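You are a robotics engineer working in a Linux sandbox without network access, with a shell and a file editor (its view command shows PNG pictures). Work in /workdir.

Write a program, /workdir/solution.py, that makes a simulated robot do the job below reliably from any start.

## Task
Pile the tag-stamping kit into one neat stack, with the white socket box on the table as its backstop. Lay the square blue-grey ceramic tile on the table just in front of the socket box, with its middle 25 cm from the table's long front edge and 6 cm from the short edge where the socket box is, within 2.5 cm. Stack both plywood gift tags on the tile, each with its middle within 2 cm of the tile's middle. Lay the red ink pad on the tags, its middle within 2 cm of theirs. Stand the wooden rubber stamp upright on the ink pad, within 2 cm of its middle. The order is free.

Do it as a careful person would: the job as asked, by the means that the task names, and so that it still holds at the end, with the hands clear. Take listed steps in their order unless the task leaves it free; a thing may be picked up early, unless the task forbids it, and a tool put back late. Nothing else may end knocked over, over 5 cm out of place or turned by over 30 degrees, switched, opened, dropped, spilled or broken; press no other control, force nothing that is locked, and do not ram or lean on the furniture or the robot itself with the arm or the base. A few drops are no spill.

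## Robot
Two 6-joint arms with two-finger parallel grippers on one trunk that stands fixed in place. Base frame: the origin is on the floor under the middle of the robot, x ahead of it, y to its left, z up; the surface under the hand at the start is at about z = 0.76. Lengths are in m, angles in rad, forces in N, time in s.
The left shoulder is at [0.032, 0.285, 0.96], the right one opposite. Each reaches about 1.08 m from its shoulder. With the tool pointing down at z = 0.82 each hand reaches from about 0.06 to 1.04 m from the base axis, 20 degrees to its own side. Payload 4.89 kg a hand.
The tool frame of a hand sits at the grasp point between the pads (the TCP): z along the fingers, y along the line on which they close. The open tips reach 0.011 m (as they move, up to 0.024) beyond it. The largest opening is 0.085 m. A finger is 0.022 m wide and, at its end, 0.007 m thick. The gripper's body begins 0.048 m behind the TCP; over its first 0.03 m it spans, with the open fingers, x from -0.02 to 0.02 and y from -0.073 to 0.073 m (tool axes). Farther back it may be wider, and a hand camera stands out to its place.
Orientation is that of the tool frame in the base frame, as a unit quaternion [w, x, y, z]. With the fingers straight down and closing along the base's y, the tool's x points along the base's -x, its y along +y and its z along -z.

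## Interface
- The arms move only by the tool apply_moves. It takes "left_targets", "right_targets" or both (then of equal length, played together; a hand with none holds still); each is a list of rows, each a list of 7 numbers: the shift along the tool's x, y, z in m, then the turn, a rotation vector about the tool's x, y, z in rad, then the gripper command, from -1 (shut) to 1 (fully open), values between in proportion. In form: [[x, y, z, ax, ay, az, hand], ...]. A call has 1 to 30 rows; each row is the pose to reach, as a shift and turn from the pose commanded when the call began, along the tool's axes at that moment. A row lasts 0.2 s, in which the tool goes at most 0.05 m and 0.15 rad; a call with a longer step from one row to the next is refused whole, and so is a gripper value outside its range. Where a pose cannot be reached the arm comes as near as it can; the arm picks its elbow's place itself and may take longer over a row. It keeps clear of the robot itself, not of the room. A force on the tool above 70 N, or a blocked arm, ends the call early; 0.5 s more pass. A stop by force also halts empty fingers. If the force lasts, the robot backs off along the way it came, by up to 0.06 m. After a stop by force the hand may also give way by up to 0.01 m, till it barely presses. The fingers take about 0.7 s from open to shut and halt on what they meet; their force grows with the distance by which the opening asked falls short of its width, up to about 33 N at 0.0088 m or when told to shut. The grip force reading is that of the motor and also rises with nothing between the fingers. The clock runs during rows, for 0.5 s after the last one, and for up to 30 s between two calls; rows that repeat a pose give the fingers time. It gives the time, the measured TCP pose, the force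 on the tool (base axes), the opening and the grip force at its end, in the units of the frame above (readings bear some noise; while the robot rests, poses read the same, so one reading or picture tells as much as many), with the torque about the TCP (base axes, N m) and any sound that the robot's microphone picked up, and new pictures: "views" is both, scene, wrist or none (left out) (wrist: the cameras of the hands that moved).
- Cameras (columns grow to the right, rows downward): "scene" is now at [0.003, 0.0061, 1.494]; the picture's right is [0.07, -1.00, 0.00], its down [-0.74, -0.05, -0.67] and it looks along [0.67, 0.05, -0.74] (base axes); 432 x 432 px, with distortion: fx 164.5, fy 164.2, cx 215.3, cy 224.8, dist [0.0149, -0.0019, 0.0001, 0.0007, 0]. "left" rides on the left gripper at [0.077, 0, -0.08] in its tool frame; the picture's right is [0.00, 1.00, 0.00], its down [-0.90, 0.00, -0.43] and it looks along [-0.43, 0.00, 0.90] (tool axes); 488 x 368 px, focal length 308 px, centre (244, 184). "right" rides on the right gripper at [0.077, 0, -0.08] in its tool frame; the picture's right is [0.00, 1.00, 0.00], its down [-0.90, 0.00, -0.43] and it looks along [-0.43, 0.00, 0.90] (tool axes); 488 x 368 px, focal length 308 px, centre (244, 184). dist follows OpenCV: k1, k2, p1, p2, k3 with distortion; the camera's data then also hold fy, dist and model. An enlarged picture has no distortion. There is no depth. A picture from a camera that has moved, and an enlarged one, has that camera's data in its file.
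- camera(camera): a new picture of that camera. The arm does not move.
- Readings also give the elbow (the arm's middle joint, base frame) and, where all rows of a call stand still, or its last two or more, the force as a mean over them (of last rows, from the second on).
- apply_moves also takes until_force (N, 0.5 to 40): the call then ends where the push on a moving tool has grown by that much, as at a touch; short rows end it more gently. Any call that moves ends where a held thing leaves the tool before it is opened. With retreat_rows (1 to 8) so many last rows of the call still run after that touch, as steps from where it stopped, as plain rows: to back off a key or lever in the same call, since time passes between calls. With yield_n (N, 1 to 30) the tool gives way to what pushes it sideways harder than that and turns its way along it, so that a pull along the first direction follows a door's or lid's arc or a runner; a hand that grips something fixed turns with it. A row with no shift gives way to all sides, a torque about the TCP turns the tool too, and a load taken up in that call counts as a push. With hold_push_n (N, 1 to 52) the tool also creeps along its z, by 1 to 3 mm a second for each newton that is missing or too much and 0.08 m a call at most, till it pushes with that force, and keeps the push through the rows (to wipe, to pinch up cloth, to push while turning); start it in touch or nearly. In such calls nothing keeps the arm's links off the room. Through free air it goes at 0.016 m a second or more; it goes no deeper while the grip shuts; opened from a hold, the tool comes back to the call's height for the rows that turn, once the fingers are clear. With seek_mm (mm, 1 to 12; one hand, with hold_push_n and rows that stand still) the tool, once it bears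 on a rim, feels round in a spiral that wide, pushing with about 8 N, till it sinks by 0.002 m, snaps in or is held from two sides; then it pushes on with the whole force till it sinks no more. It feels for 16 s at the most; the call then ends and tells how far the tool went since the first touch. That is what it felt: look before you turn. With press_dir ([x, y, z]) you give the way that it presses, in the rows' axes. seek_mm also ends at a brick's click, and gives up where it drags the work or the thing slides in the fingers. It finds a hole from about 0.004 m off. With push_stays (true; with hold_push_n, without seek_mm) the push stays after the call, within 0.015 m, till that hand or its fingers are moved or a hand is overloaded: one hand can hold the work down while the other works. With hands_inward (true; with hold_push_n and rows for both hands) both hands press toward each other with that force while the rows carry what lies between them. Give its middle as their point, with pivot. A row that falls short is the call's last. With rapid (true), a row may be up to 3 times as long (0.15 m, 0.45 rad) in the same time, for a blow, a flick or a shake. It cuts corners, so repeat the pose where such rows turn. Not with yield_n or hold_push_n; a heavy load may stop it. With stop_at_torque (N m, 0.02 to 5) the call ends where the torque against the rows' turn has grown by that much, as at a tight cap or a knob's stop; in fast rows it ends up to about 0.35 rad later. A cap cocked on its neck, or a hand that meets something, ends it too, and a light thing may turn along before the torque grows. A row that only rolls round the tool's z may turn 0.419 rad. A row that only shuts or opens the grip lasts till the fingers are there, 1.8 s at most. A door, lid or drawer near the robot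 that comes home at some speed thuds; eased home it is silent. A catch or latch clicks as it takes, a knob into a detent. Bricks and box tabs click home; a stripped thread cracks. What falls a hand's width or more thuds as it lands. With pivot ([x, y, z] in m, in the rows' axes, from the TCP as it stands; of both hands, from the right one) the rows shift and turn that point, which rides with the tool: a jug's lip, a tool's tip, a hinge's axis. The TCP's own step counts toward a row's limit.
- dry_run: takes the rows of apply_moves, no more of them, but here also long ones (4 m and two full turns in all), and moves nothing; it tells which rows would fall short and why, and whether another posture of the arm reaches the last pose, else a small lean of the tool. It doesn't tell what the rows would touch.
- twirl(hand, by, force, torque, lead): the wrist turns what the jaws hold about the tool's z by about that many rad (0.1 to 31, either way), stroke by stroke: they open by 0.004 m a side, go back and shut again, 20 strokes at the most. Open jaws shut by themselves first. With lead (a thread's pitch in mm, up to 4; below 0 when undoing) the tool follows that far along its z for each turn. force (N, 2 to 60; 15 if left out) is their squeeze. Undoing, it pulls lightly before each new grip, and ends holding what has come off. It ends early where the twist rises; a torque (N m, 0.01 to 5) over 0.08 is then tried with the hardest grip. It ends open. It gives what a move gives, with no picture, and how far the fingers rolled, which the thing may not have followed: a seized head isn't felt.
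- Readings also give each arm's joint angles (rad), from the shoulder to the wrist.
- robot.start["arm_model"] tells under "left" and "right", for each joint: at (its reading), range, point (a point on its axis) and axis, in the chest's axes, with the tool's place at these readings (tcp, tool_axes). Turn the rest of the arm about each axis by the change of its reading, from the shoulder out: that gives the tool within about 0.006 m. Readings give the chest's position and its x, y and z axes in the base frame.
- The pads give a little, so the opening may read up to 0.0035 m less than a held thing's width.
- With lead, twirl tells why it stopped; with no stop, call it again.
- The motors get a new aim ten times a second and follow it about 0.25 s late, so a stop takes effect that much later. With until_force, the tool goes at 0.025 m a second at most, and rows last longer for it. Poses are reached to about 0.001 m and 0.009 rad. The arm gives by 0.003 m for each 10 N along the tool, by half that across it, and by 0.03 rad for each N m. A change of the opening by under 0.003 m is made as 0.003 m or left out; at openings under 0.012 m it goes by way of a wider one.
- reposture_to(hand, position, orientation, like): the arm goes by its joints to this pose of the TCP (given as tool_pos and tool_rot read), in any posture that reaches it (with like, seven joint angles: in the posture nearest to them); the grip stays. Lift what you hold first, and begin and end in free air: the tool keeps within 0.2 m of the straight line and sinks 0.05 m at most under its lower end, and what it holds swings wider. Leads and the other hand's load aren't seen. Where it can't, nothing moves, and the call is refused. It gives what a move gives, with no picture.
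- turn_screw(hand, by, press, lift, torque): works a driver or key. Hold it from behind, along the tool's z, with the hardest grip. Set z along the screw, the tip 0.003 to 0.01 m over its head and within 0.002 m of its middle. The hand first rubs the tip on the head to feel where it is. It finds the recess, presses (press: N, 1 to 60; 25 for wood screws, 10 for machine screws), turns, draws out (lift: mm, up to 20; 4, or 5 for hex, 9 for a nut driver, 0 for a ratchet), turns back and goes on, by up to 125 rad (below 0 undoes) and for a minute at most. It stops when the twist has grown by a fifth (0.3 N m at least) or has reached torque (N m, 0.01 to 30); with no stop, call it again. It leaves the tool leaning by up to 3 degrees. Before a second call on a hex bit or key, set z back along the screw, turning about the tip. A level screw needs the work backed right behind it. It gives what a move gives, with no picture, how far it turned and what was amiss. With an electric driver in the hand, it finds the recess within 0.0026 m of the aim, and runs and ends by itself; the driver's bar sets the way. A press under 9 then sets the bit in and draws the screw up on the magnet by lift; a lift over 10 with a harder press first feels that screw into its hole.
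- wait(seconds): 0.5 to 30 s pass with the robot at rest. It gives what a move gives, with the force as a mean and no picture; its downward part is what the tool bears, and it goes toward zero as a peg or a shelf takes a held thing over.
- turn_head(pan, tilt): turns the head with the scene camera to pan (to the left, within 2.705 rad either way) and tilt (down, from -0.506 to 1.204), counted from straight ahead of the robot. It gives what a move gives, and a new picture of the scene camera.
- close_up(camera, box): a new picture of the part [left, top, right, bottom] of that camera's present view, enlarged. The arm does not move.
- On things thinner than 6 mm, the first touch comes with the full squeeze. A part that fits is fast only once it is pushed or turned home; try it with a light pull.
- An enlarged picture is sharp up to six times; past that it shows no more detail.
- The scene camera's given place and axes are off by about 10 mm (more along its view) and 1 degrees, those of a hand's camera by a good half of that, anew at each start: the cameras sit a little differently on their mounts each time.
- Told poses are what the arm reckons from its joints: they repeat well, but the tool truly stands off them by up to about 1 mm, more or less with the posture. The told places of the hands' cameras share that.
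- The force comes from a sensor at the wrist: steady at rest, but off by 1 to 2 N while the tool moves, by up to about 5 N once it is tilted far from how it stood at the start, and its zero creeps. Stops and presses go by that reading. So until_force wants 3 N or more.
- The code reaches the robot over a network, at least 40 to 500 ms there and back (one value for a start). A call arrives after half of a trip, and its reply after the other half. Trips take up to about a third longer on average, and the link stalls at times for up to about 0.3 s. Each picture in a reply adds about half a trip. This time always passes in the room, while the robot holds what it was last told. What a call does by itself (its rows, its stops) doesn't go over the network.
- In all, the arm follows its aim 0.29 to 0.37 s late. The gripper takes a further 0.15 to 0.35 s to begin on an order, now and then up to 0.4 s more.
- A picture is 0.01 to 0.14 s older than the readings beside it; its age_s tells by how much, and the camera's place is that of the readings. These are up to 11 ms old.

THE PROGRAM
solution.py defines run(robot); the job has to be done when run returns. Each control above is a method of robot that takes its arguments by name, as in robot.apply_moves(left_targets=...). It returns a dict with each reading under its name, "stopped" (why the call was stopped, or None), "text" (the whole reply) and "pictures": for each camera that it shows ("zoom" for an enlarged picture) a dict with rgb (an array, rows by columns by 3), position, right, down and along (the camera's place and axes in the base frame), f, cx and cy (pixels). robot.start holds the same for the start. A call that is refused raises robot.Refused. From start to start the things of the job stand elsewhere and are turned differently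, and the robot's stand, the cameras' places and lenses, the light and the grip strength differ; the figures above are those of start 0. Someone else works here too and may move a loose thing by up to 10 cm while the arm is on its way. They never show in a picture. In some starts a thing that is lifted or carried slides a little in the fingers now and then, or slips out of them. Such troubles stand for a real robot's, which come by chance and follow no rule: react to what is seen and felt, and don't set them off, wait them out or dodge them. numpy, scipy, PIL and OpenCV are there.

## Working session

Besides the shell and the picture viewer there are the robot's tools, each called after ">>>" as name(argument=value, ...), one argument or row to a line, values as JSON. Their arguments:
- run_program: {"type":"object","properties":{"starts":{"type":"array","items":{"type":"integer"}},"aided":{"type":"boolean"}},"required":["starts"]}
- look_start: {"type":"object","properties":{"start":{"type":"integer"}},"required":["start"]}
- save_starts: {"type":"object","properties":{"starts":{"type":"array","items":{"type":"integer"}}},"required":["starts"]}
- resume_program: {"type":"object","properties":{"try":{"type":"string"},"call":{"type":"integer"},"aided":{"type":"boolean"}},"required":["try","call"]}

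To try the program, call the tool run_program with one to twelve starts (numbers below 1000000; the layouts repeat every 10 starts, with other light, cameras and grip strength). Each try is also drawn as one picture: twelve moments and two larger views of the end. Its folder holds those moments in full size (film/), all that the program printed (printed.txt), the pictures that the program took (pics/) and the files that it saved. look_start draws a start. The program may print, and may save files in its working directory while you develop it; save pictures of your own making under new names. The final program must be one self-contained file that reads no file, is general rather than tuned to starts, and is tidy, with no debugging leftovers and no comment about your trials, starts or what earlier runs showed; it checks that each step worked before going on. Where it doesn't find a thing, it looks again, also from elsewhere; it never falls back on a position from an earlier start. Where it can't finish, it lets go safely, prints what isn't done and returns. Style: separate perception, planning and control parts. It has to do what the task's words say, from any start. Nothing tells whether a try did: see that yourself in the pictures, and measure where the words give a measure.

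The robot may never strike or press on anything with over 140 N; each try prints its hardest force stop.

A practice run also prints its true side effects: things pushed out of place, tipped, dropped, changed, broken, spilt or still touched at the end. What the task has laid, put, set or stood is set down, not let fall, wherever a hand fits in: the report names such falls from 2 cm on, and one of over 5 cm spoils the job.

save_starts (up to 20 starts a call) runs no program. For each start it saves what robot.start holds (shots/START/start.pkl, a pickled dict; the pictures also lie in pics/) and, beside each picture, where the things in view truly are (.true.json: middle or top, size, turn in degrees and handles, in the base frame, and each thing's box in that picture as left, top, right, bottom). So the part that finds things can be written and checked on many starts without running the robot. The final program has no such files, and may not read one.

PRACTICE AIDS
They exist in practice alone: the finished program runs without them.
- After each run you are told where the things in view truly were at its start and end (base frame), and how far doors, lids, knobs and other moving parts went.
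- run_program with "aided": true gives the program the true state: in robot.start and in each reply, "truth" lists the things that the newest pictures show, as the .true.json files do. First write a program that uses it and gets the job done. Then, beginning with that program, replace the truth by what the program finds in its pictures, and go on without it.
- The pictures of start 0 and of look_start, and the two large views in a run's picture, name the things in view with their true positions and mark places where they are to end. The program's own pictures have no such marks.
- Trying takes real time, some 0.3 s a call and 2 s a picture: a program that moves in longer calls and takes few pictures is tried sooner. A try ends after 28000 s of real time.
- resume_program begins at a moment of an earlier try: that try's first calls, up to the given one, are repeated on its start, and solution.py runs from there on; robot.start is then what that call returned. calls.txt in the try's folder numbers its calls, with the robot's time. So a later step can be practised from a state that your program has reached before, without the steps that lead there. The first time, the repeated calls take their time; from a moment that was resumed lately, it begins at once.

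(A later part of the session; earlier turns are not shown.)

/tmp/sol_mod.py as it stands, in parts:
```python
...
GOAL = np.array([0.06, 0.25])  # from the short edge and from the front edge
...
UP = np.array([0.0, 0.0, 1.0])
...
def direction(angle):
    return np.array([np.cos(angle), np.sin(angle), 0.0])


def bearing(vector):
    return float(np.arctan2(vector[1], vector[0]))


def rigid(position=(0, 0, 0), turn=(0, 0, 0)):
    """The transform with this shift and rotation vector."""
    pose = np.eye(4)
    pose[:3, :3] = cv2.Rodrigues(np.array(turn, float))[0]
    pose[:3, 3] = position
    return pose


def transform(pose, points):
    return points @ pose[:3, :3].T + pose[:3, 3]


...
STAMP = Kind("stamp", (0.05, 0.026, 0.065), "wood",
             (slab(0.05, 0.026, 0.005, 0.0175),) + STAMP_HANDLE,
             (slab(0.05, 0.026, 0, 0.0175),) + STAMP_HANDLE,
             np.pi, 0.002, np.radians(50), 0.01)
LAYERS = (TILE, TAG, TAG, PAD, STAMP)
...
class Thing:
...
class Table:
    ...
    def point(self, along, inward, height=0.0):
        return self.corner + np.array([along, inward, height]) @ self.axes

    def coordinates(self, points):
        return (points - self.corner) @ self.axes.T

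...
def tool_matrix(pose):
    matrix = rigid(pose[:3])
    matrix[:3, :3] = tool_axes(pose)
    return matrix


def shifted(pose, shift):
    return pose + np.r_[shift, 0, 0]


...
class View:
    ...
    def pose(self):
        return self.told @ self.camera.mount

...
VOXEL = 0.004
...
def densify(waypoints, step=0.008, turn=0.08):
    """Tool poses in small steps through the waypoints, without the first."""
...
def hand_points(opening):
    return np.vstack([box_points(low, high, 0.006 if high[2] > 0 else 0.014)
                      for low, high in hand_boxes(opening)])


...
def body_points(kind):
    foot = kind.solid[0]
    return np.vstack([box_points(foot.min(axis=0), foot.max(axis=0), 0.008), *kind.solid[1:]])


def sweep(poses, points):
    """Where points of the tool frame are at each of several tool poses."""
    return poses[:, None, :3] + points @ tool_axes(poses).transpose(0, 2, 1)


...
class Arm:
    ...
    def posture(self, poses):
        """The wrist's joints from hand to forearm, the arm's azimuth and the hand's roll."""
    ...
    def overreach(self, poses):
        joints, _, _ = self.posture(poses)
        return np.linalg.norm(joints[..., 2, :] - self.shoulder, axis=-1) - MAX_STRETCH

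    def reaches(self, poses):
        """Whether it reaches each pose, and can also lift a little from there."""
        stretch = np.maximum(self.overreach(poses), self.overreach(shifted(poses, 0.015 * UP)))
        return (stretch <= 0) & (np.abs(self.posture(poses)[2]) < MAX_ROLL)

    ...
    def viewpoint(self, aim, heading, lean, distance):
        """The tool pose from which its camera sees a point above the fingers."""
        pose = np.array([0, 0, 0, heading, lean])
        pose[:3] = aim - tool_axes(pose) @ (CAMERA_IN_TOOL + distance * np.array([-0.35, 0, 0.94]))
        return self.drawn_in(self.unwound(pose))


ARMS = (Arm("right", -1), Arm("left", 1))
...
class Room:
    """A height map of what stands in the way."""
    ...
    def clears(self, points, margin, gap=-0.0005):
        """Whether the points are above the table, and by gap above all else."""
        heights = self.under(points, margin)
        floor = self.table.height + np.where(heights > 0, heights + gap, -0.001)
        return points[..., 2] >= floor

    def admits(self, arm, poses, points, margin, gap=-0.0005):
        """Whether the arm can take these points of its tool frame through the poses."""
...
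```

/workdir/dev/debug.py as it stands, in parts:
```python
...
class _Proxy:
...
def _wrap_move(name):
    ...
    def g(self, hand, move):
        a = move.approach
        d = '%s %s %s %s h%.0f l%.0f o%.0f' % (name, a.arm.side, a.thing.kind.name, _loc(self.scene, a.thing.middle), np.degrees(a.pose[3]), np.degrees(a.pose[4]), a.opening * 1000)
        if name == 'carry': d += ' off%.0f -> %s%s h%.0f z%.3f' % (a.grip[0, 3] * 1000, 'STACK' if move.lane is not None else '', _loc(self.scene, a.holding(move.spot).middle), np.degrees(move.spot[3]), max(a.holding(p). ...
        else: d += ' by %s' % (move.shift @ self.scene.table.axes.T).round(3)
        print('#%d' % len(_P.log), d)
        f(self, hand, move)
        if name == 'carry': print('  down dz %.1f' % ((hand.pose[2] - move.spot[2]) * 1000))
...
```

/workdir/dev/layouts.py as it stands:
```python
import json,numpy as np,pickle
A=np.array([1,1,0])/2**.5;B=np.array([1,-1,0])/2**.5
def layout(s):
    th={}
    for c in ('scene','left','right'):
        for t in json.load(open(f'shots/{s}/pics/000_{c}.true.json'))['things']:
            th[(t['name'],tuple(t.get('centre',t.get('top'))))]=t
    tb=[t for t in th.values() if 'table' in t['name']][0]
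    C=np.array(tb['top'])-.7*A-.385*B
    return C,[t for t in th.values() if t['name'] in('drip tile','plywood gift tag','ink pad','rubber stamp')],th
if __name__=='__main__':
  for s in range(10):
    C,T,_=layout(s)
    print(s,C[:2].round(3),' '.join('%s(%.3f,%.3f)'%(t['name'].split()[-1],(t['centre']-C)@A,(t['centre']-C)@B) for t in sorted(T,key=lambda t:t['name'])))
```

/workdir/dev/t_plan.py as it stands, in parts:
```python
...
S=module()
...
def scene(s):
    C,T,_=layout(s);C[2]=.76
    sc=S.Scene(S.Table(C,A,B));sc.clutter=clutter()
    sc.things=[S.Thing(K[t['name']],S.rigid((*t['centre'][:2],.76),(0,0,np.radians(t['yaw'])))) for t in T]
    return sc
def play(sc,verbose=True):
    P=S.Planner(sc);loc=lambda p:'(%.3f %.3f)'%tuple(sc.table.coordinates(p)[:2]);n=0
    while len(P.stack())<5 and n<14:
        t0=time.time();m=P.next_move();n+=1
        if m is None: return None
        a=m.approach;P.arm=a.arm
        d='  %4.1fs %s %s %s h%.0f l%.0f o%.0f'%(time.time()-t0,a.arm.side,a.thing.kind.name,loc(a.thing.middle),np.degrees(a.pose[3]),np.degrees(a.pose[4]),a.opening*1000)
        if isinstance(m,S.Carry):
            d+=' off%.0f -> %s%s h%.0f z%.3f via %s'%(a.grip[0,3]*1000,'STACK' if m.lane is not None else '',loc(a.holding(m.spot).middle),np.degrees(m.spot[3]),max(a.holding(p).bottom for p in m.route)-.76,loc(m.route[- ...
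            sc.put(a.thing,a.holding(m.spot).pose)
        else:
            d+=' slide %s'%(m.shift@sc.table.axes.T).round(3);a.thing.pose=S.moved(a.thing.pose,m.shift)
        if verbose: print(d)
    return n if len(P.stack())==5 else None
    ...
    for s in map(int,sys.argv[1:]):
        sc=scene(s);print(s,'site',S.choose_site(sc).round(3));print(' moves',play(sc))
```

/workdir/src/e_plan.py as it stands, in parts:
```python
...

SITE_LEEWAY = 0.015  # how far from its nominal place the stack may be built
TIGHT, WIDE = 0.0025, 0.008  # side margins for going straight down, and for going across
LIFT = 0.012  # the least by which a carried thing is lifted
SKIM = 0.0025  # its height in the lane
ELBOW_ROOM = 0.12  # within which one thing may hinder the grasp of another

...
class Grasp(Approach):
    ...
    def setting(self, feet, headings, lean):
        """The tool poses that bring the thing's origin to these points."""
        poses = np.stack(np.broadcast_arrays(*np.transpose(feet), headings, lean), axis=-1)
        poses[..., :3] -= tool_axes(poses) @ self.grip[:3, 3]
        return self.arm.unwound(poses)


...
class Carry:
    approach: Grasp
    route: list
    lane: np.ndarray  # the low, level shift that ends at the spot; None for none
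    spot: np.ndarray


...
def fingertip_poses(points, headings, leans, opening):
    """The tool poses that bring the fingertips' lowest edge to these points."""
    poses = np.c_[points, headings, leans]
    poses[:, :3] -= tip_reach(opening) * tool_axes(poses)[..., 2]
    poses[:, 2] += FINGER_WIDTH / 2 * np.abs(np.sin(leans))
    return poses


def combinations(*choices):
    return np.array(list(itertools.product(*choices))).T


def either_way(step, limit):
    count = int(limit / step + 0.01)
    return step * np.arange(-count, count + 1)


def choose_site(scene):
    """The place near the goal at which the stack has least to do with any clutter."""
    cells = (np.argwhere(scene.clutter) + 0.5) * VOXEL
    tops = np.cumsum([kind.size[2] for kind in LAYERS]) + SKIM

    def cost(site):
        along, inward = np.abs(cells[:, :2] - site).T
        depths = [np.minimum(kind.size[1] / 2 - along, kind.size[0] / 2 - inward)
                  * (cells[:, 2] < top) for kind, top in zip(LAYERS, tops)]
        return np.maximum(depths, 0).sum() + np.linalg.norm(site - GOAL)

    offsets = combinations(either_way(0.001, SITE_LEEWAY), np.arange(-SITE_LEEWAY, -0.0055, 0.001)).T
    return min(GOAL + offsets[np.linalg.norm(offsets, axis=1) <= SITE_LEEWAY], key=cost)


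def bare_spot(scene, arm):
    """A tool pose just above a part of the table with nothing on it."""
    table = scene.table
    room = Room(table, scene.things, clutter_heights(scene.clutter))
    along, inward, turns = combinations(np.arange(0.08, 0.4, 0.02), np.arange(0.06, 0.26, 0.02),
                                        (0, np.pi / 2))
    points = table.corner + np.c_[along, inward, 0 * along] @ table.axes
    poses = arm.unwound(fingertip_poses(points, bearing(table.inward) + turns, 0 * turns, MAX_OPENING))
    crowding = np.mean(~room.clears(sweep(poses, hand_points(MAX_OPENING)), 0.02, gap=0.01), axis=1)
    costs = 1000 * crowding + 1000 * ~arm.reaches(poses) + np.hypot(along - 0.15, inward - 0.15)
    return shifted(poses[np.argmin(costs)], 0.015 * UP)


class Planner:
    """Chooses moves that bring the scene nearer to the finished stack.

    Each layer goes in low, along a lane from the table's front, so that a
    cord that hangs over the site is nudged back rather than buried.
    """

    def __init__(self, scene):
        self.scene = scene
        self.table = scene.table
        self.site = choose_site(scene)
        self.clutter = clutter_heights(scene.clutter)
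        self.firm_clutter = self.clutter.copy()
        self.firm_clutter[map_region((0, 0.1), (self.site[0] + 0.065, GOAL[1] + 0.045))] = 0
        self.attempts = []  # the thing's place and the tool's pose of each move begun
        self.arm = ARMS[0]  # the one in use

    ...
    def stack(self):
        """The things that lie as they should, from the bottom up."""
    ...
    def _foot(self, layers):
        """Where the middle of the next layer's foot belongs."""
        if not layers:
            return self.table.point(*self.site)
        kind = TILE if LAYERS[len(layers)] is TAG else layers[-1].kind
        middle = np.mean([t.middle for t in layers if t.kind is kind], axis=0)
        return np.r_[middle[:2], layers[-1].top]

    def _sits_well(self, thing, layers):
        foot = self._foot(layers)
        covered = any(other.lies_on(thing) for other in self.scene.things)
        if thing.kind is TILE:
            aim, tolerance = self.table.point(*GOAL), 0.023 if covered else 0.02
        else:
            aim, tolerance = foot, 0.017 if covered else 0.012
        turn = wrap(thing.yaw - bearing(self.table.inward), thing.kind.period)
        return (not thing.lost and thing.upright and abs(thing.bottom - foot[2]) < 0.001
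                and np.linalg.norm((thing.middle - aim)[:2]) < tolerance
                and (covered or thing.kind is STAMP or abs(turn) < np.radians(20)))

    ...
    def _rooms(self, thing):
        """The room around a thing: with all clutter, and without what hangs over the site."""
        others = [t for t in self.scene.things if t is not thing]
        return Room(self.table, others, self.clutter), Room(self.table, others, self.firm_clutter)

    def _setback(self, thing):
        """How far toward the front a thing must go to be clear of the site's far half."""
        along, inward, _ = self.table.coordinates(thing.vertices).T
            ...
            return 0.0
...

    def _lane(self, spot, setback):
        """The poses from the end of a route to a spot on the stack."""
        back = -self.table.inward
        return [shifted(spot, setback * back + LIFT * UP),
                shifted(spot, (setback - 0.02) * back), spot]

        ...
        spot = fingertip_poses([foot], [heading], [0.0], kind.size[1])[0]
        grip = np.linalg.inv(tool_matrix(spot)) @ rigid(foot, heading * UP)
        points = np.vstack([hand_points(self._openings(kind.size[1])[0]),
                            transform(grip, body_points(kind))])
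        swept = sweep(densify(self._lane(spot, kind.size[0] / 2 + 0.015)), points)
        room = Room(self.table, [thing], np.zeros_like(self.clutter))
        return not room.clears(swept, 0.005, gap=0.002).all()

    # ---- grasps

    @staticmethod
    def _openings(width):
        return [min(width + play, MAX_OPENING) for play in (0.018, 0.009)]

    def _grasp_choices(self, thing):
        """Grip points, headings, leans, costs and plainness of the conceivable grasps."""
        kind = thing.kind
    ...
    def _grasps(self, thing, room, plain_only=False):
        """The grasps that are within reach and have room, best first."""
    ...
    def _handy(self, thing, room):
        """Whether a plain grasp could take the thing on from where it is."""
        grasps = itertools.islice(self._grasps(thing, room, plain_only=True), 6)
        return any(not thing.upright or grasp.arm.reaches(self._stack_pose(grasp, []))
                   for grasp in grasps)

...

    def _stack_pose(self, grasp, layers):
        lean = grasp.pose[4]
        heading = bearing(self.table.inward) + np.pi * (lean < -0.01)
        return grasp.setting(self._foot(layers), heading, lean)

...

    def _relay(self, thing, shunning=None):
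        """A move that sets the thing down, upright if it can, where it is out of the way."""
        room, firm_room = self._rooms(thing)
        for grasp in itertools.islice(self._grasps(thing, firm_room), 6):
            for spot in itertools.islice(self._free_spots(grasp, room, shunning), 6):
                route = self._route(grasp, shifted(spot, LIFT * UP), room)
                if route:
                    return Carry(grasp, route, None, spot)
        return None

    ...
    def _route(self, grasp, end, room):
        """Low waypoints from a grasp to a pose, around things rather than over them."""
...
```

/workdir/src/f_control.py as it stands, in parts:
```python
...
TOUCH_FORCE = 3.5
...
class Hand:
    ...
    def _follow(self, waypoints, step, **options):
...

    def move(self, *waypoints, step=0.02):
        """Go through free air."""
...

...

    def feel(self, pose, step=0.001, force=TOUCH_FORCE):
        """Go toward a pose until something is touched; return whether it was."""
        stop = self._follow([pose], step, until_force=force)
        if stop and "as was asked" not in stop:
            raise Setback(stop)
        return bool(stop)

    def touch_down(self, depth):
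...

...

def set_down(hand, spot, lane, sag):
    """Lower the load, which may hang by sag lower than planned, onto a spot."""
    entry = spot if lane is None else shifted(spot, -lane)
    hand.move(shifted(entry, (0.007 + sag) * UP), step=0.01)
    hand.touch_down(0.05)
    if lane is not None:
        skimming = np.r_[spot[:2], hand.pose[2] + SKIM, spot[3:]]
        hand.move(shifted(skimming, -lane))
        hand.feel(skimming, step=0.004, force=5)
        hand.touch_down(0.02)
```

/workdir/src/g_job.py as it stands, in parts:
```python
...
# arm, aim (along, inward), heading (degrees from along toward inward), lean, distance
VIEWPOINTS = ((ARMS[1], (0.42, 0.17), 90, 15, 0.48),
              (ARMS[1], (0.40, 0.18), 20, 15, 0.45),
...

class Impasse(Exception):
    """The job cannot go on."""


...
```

View /workdir/viz/a.png

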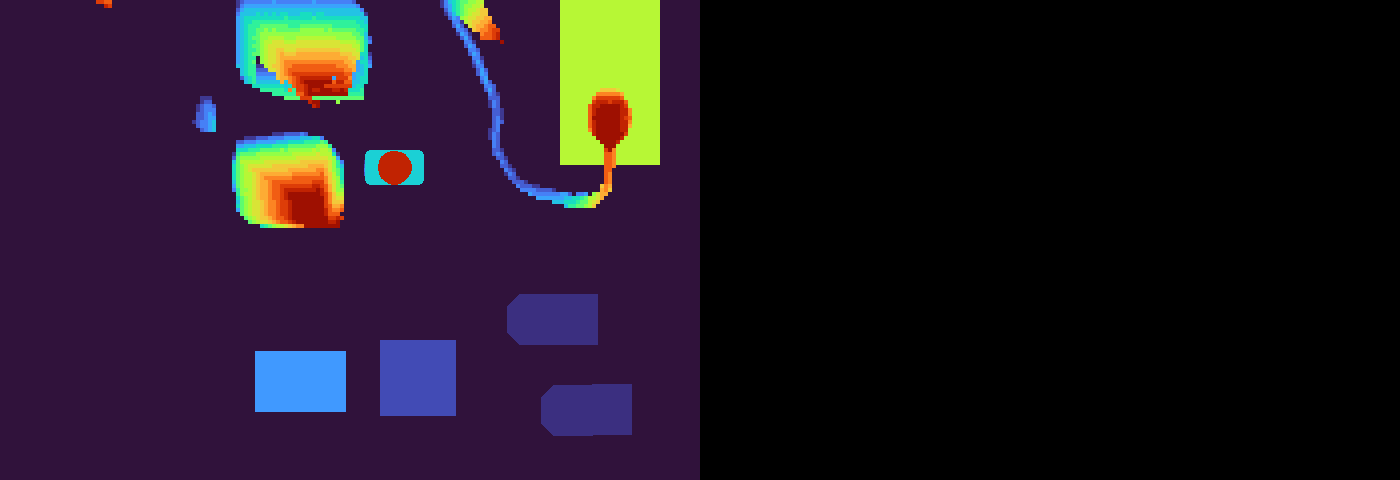

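View /workdir/viz/b.png

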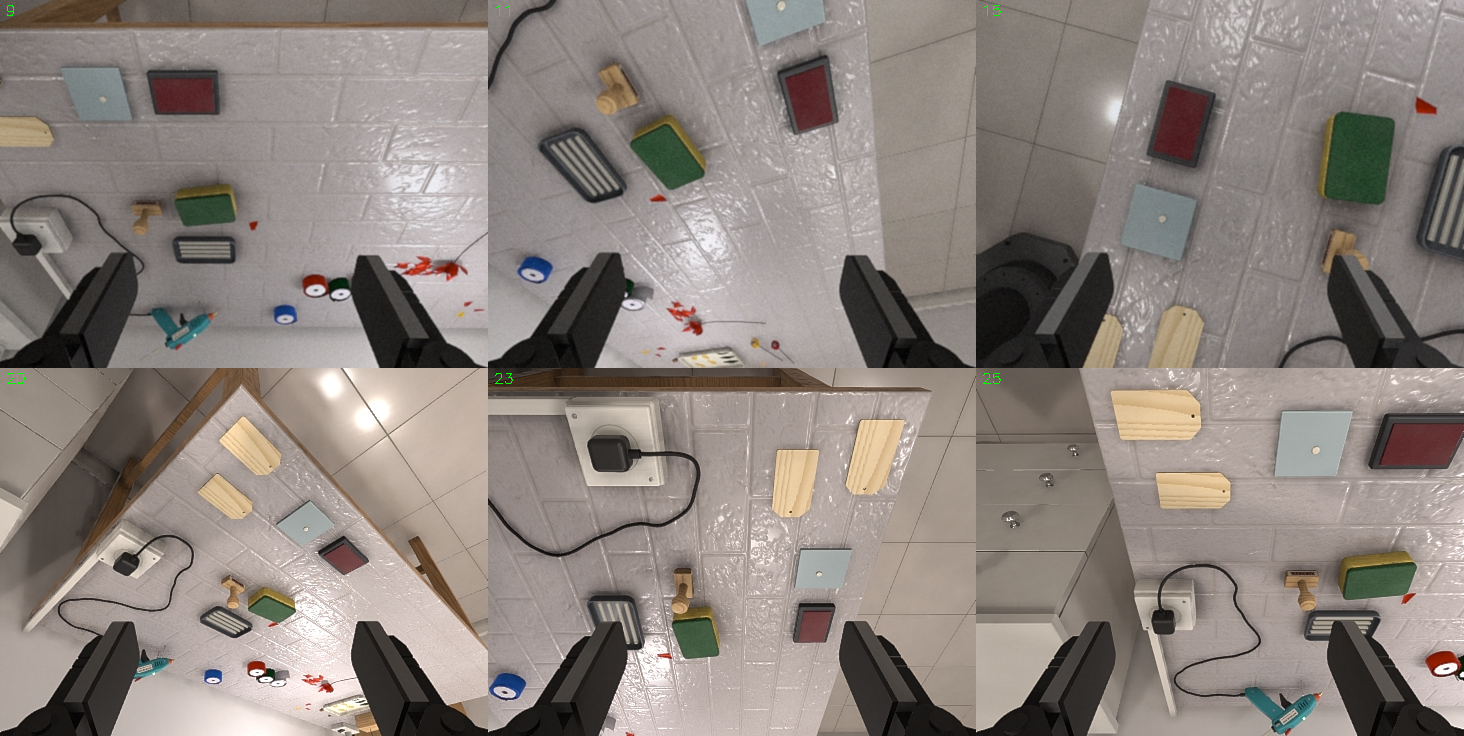

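```bash
cd /workdir && python3 - <<'E'
p='src/e_plan.py';s=open(p).read()
a=s.index("def choose_site(scene):");b=s.index("def bare_spot(")
s=s[:a]+'''def disc(radius):
    offsets = combinations(either_way(0.001, radius), either_way(0.001, radius)).T
    return offsets[np.linalg.norm(offsets, axis=1) <= radius]


def least_entangled(voxels, levels, origin, offsets):
    """The place, among offsets from an origin, where clutter cuts least into these layers."""
    cells = (np.argwhere(voxels) + 0.5) * VOXEL
    cells = cells[np.linalg.norm(cells[:, :2] - origin, axis=1) < 0.08]
    costs = np.linalg.norm(offsets, axis=1)
    for level in levels:
        kind = LAYERS[level]
        top = sum(lower.size[2] for lower in LAYERS[:level]) + kind.solid[0][:, 2].max() + SKIM
        apart = np.abs(cells[cells[:, 2] < top, None, :2] - origin - offsets)
        depths = np.min(np.array([kind.size[1], kind.size[0]]) / 2 - apart, axis=-1)
        costs += np.maximum(depths, 0).sum(axis=0)
    return origin + offsets[np.argmin(costs)]


'''+s[b:]
s=s.replace('''    Each layer goes in low, along a lane from the table's front, so that a
    cord that hangs over the site is nudged back rather than buried.
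''','''    A cord may hang over the site. Each layer therefore goes in low, along
    a lane from the table's front that passes where the cord is highest, and
    only then steps aside onto its spot.
''')
s=s.replace('''        self.site = choose_site(scene)
''','''        offsets = disc(SITE_LEEWAY)
        self.site = least_entangled(scene.clutter, range(len(LAYERS)), GOAL,
                                    offsets[offsets[:, 1] <= -BOX_GAP])
''')
s=s.replace('''SITE_LEEWAY = 0.015  # how far from its nominal place the stack may be built
''','''SITE_LEEWAY = 0.015  # how far from its nominal place the stack may be built
STAMP_LEEWAY = 0.009  # how far from the pad's middle the stamp may be stood
LANE_LEEWAY = 0.016  # how far beside its spot a layer may go in
BOX_GAP = 0.006  # the least by which the stack keeps off its nominal place, and so off the box
''')
s=s.replace("aim, tolerance = foot, 0.017 if covered else 0.012","aim, tolerance = foot, 0.017 if covered else 0.015 if thing.kind is STAMP else 0.01")
s=s.replace("    lane: np.ndarray  # the low, level shift that ends at the spot; None for none\n","    lane: list  # the corners of the low, level way to the spot, as shifts from it\n")
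a=s.index("    def _lane(self, spot, setback):");b=s.index("    # ---- grasps")
s=s[:a]+'''    def _aim(self, layers):
        """Where the next layer's foot is to be set."""
        foot = self.table.coordinates(self._foot(layers))
        offsets = disc(STAMP_LEEWAY if LAYERS[len(layers)] is STAMP else 0)
        return self.table.point(*least_entangled(self.scene.clutter, [len(layers)], foot[:2], offsets),
                                foot[2])

    def _lane(self, layers):
        """The next layer's way in, as shifts from its spot: from above, then level."""
        kind, aim = LAYERS[len(layers)], self._aim(layers)
        spot = self.table.coordinates(aim)[:2]
        steps = either_way(0.001, LANE_LEEWAY)[:, None] * (1, 0)
        aside = least_entangled(self.scene.clutter, [len(layers)], spot, steps) - spot
        aside = aside[0] * self.table.along
        setback = self._setback(Thing(kind, rigid(aim, bearing(self.table.inward) * UP)))
        return [aside - setback * self.table.inward + LIFT * UP,
                aside - (setback - 0.02) * self.table.inward, aside, np.zeros(3)]

    def _blocks_lane(self, thing, layers):
        kind, aim, heading = LAYERS[len(layers)], self._aim(layers), bearing(self.table.inward)
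        spot = fingertip_poses([aim], [heading], [0.0], kind.size[1])[0]
        grip = np.linalg.inv(tool_matrix(spot)) @ rigid(aim, heading * UP)
        points = np.vstack([hand_points(self._openings(kind.size[1])[0]),
                            transform(grip, body_points(kind))])
        swept = sweep(densify([shifted(spot, shift) for shift in self._lane(layers)]), points)
        room = Room(self.table, [thing], np.zeros_like(self.clutter))
        return not room.clears(swept, 0.004, gap=0.002).all()

'''+s[b:]
a=s.index("    def _stack_pose(self");b=s.index("    def _relay(self")
s=s[:a]+'''    def _stack_pose(self, grasp, aim):
        lean = grasp.pose[4]
        return grasp.setting(aim, bearing(self.table.inward) + np.pi * (lean < -0.01), lean)

    def _to_stack(self, thing):
        if not thing.upright:
            return None
        layers = self.stack()
        aim, lane = self._aim(layers), self._lane(layers)
        room, firm_room = self._rooms(thing)
        grasps = ((grasp, self._stack_pose(grasp, aim))
                  for grasp in self._grasps(thing, firm_room, plain_only=True))
        for grasp, spot in itertools.islice(((g, s) for g, s in grasps if g.arm.reaches(s)), 8):
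            poses = [shifted(spot, shift) for shift in lane]
            if firm_room.admits(grasp.arm, densify(poses), hand_points(grasp.opening), TIGHT):
                route = self._route(grasp, poses[0], room)
                if route:
                    return Carry(grasp, route, lane[1:], spot)
        return None

'''+s[b:]
s=s.replace("""        return any(not thing.upright or grasp.arm.reaches(self._stack_pose(grasp, []))
""","""        site = self.table.point(*self.site)
        return any(not thing.upright or grasp.arm.reaches(self._stack_pose(grasp, site))
""")
s=s.replace("return Carry(grasp, route, None, spot)","return Carry(grasp, route, [], spot)")
open(p,'w').write(s)

p='src/f_control.py';s=open(p).read()
s=s.replace('''    def feel(self, pose, step=0.001, force=TOUCH_FORCE):
        """Go toward a pose until something is touched; return whether it was."""
        stop = self._follow([pose], step, until_force=force)''','''    def feel(self, *waypoints, step=0.001, force=TOUCH_FORCE):
        """Go on until something is touched; return whether it was."""
        stop = self._follow(waypoints, step, until_force=force)''')
a=s.index("def set_down(")
s=s[:a]+'''def set_down(hand, spot, lane, sag):
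    """Lower the load, which may hang by sag lower than planned, onto a spot."""
    entry = shifted(spot, lane[0]) if lane else spot
    hand.move(shifted(entry, (0.007 + sag) * UP), step=0.01)
    hand.touch_down(0.05)
    if lane:
        skimming = np.r_[spot[:2], hand.pose[2] + SKIM, spot[3:]]
        hand.move(shifted(skimming, lane[0]))
        hand.feel(*[shifted(skimming, shift) for shift in lane[1:]], step=0.004, force=5)
        hand.touch_down(0.02)


'''
open(p,'w').write(s)

p='src/g_job.py';s=open(p).read()
a=s.index("VIEWPOINTS = (");b=s.index("class Impasse")
s=s[:a]+'''VIEWPOINTS = ((ARMS[1], (0.33, 0.28), 100, 45, 0.45),
              (ARMS[1], (0.44, 0.17), 90, 10, 0.46),
              (ARMS[1], (0.40, 0.18), 20, 15, 0.45),
              (ARMS[1], (0.36, 0.14), 175, -25, 0.36),
              (ARMS[0], (0.15, 0.15), 45, 20, 0.55),
              (ARMS[0], (0.15, 0.20), 0, 10, 0.42),
              (ARMS[0], (0.12, 0.18), 90, 15, 0.42),
              (ARMS[0], (0.12, 0.17), 165, -10, 0.33),
              (ARMS[0], (0.28, 0.27), 180, -15, 0.30))


'''+s[b:]
open(p,'w').write(s)
p='dev/debug.py';s=open(p).read()
s=s.replace("'STACK' if move.lane is not None else ''","'STACK%+.0f' % (move.lane[1] @ self.scene.table.along * 1000) if move.lane else ''")
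open(p,'w').write(s)
p='dev/t_plan.py';s=open(p).read()
s=s.replace("'STACK' if m.lane is not None else ''","'STACK%+.0f'%(m.lane[1]@A*1000) if m.lane else ''").replace("S.choose_site(sc)","S.Planner(sc).site")
open(p,'w').write(s)
E
python3 dev/t_plan.py 5 && python3 - <<'E'
import sys;sys.path.insert(0,'/workdir/dev')
import numpy as np
from t_plan import *
for s in (1,5):
  sc=scene(s);T=sc.table
  for arm,aim,turn,lean,d in S.VIEWPOINTS:
    h=S.bearing(S.direction(np.radians(turn))@T.axes);p=arm.viewpoint(T.point(*aim),h,np.radians(lean),d)
    print(arm.side,p.round(2),'cam',T.coordinates(S.transform(S.tool_matrix(p),S.CAMERA_IN_TOOL)).round(2),'roll',arm.posture(p)[2].round(2),arm.overreach(p).round(3))
E
```

```text
5 site [0.047 0.243]
   0.3s right gift tag (0.106 0.139) h45 l0 o68 off0 -> (0.180 0.190) h45 z0.016 via (0.143 0.164)
   0.1s right tile (0.240 0.081) h45 l0 o85 off0 -> STACK+0(0.047 0.243) h-45 z0.016 via (0.100 0.130)
   0.3s right gift tag (0.180 0.190) h45 l0 o68 off0 -> STACK+0(0.047 0.243) h-45 z0.018 via (0.150 0.170)
   0.2s right gift tag (0.073 0.049) h45 l0 o68 off0 -> STACK+0(0.047 0.243) h-45 z0.021 via (0.073 0.049)
   1.0s right ink pad (0.357 0.077) h45 l5 o78 off0 -> STACK-15(0.047 0.243) h-45 z0.024 via (0.100 0.130)
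   1.0s right stamp (0.263 0.290) h45 l0 o44 off0 -> STACK+0(0.041 0.243) h-45 z0.039 via (0.050 0.170)
 moves 6
left [ 0.85  0.26  0.95 -0.96  0.79] cam [ 0.4  -0.12  0.19] roll 0.98 -0.214
left [ 0.92  0.27  1.09 -0.79  0.17] cam [ 0.44 -0.06  0.4 ] roll 0.8 -0.0
left [0.85 0.06 1.07 0.44 0.26] cam [0.15 0.09 0.37] roll -0.74 -0.024
left [ 0.9   0.09  1.01 -2.27 -0.44] cam [0.33 0.14 0.36] roll 1.97 -0.0
right [ 0.54 -0.02  1.13  0.    0.35] cam [-0.1  -0.1   0.42] roll 0.52 -0.225
right [ 0.75 -0.14  1.06  0.79  0.17] cam [-0.06  0.2   0.36] roll -0.61 -0.137
right [ 0.69  0.04  1.05 -0.79  0.26] cam [ 0.12 -0.06  0.34] roll 1.31 -0.073
right [ 0.79 -0.06  0.99 -2.09 -0.17] cam [0.18 0.15 0.33] roll 2.36 -0.09
right [ 0.93 -0.05  0.96 -2.36 -0.26] cam [0.28 0.26 0.3 ] roll 2.6 -0.002
left [ 0.78  0.19  0.95 -0.96  0.79] cam [ 0.4  -0.12  0.19] roll 0.87 -0.277
left [ 0.85  0.2   1.09 -0.79  0.17] cam [ 0.44 -0.06  0.4 ] roll 0.71 -0.051
left [ 0.77 -0.01  1.07  0.44  0.26] cam [0.15 0.09 0.37] roll -0.85 -0.046
left [ 0.83  0.01  1.01 -2.27 -0.44] cam [0.33 0.14 0.36] roll 1.85 -0.021
right [ 0.47 -0.09  1.13  0.    0.35] cam [-0.1  -0.1   0.42] roll 0.47 -0.302
right [ 0.68 -0.21  1.06  0.79  0.17] cam [-0.06  0.2   0.36] roll -0.71 -0.215
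right [ 0.62 -0.03  1.05 -0.79  0.26] cam [ 0.12 -0.06  0.34] roll 1.28 -0.165
right [ 0.72 -0.13  0.99 -2.09 -0.17] cam [0.18 0.15 0.33] roll 2.29 -0.178
right [ 0.89 -0.1   0.96 -2.36 -0.26] cam [0.31 0.27 0.3 ] roll 2.55 -0.057
```

```bash
cd /workdir && ls && wc -l src/*.py && cat dev/build.py
```

```text
dev
mont.py
pics
runs
shots
solution.py
src
start0
tru.py
viz
  226 src/a_common.py
  352 src/b_vision.py
  211 src/c_scene.py
  174 src/d_room.py
  451 src/e_plan.py
  144 src/f_control.py
  222 src/g_job.py
 1780 total
import glob,sys
def source(): return ''.join(open(f).read() for f in sorted(glob.glob('/workdir/src/*.py')))
def module():
    import types
    open('/tmp/sol_mod.py','w').write(source())
    import importlib.util
    spec=importlib.util.spec_from_file_location('sol_mod','/tmp/sol_mod.py');m=importlib.util.module_from_spec(spec);sys.modules['sol_mod']=m;spec.loader.exec_module(m);return m
if __name__=='__main__':
    s=source().rstrip()+'\n'
    for extra in sys.argv[1:]: s+='\n\n'+open(f'/workdir/dev/{extra}.py').read()
    open('/workdir/solution.py','w').write(s)
```

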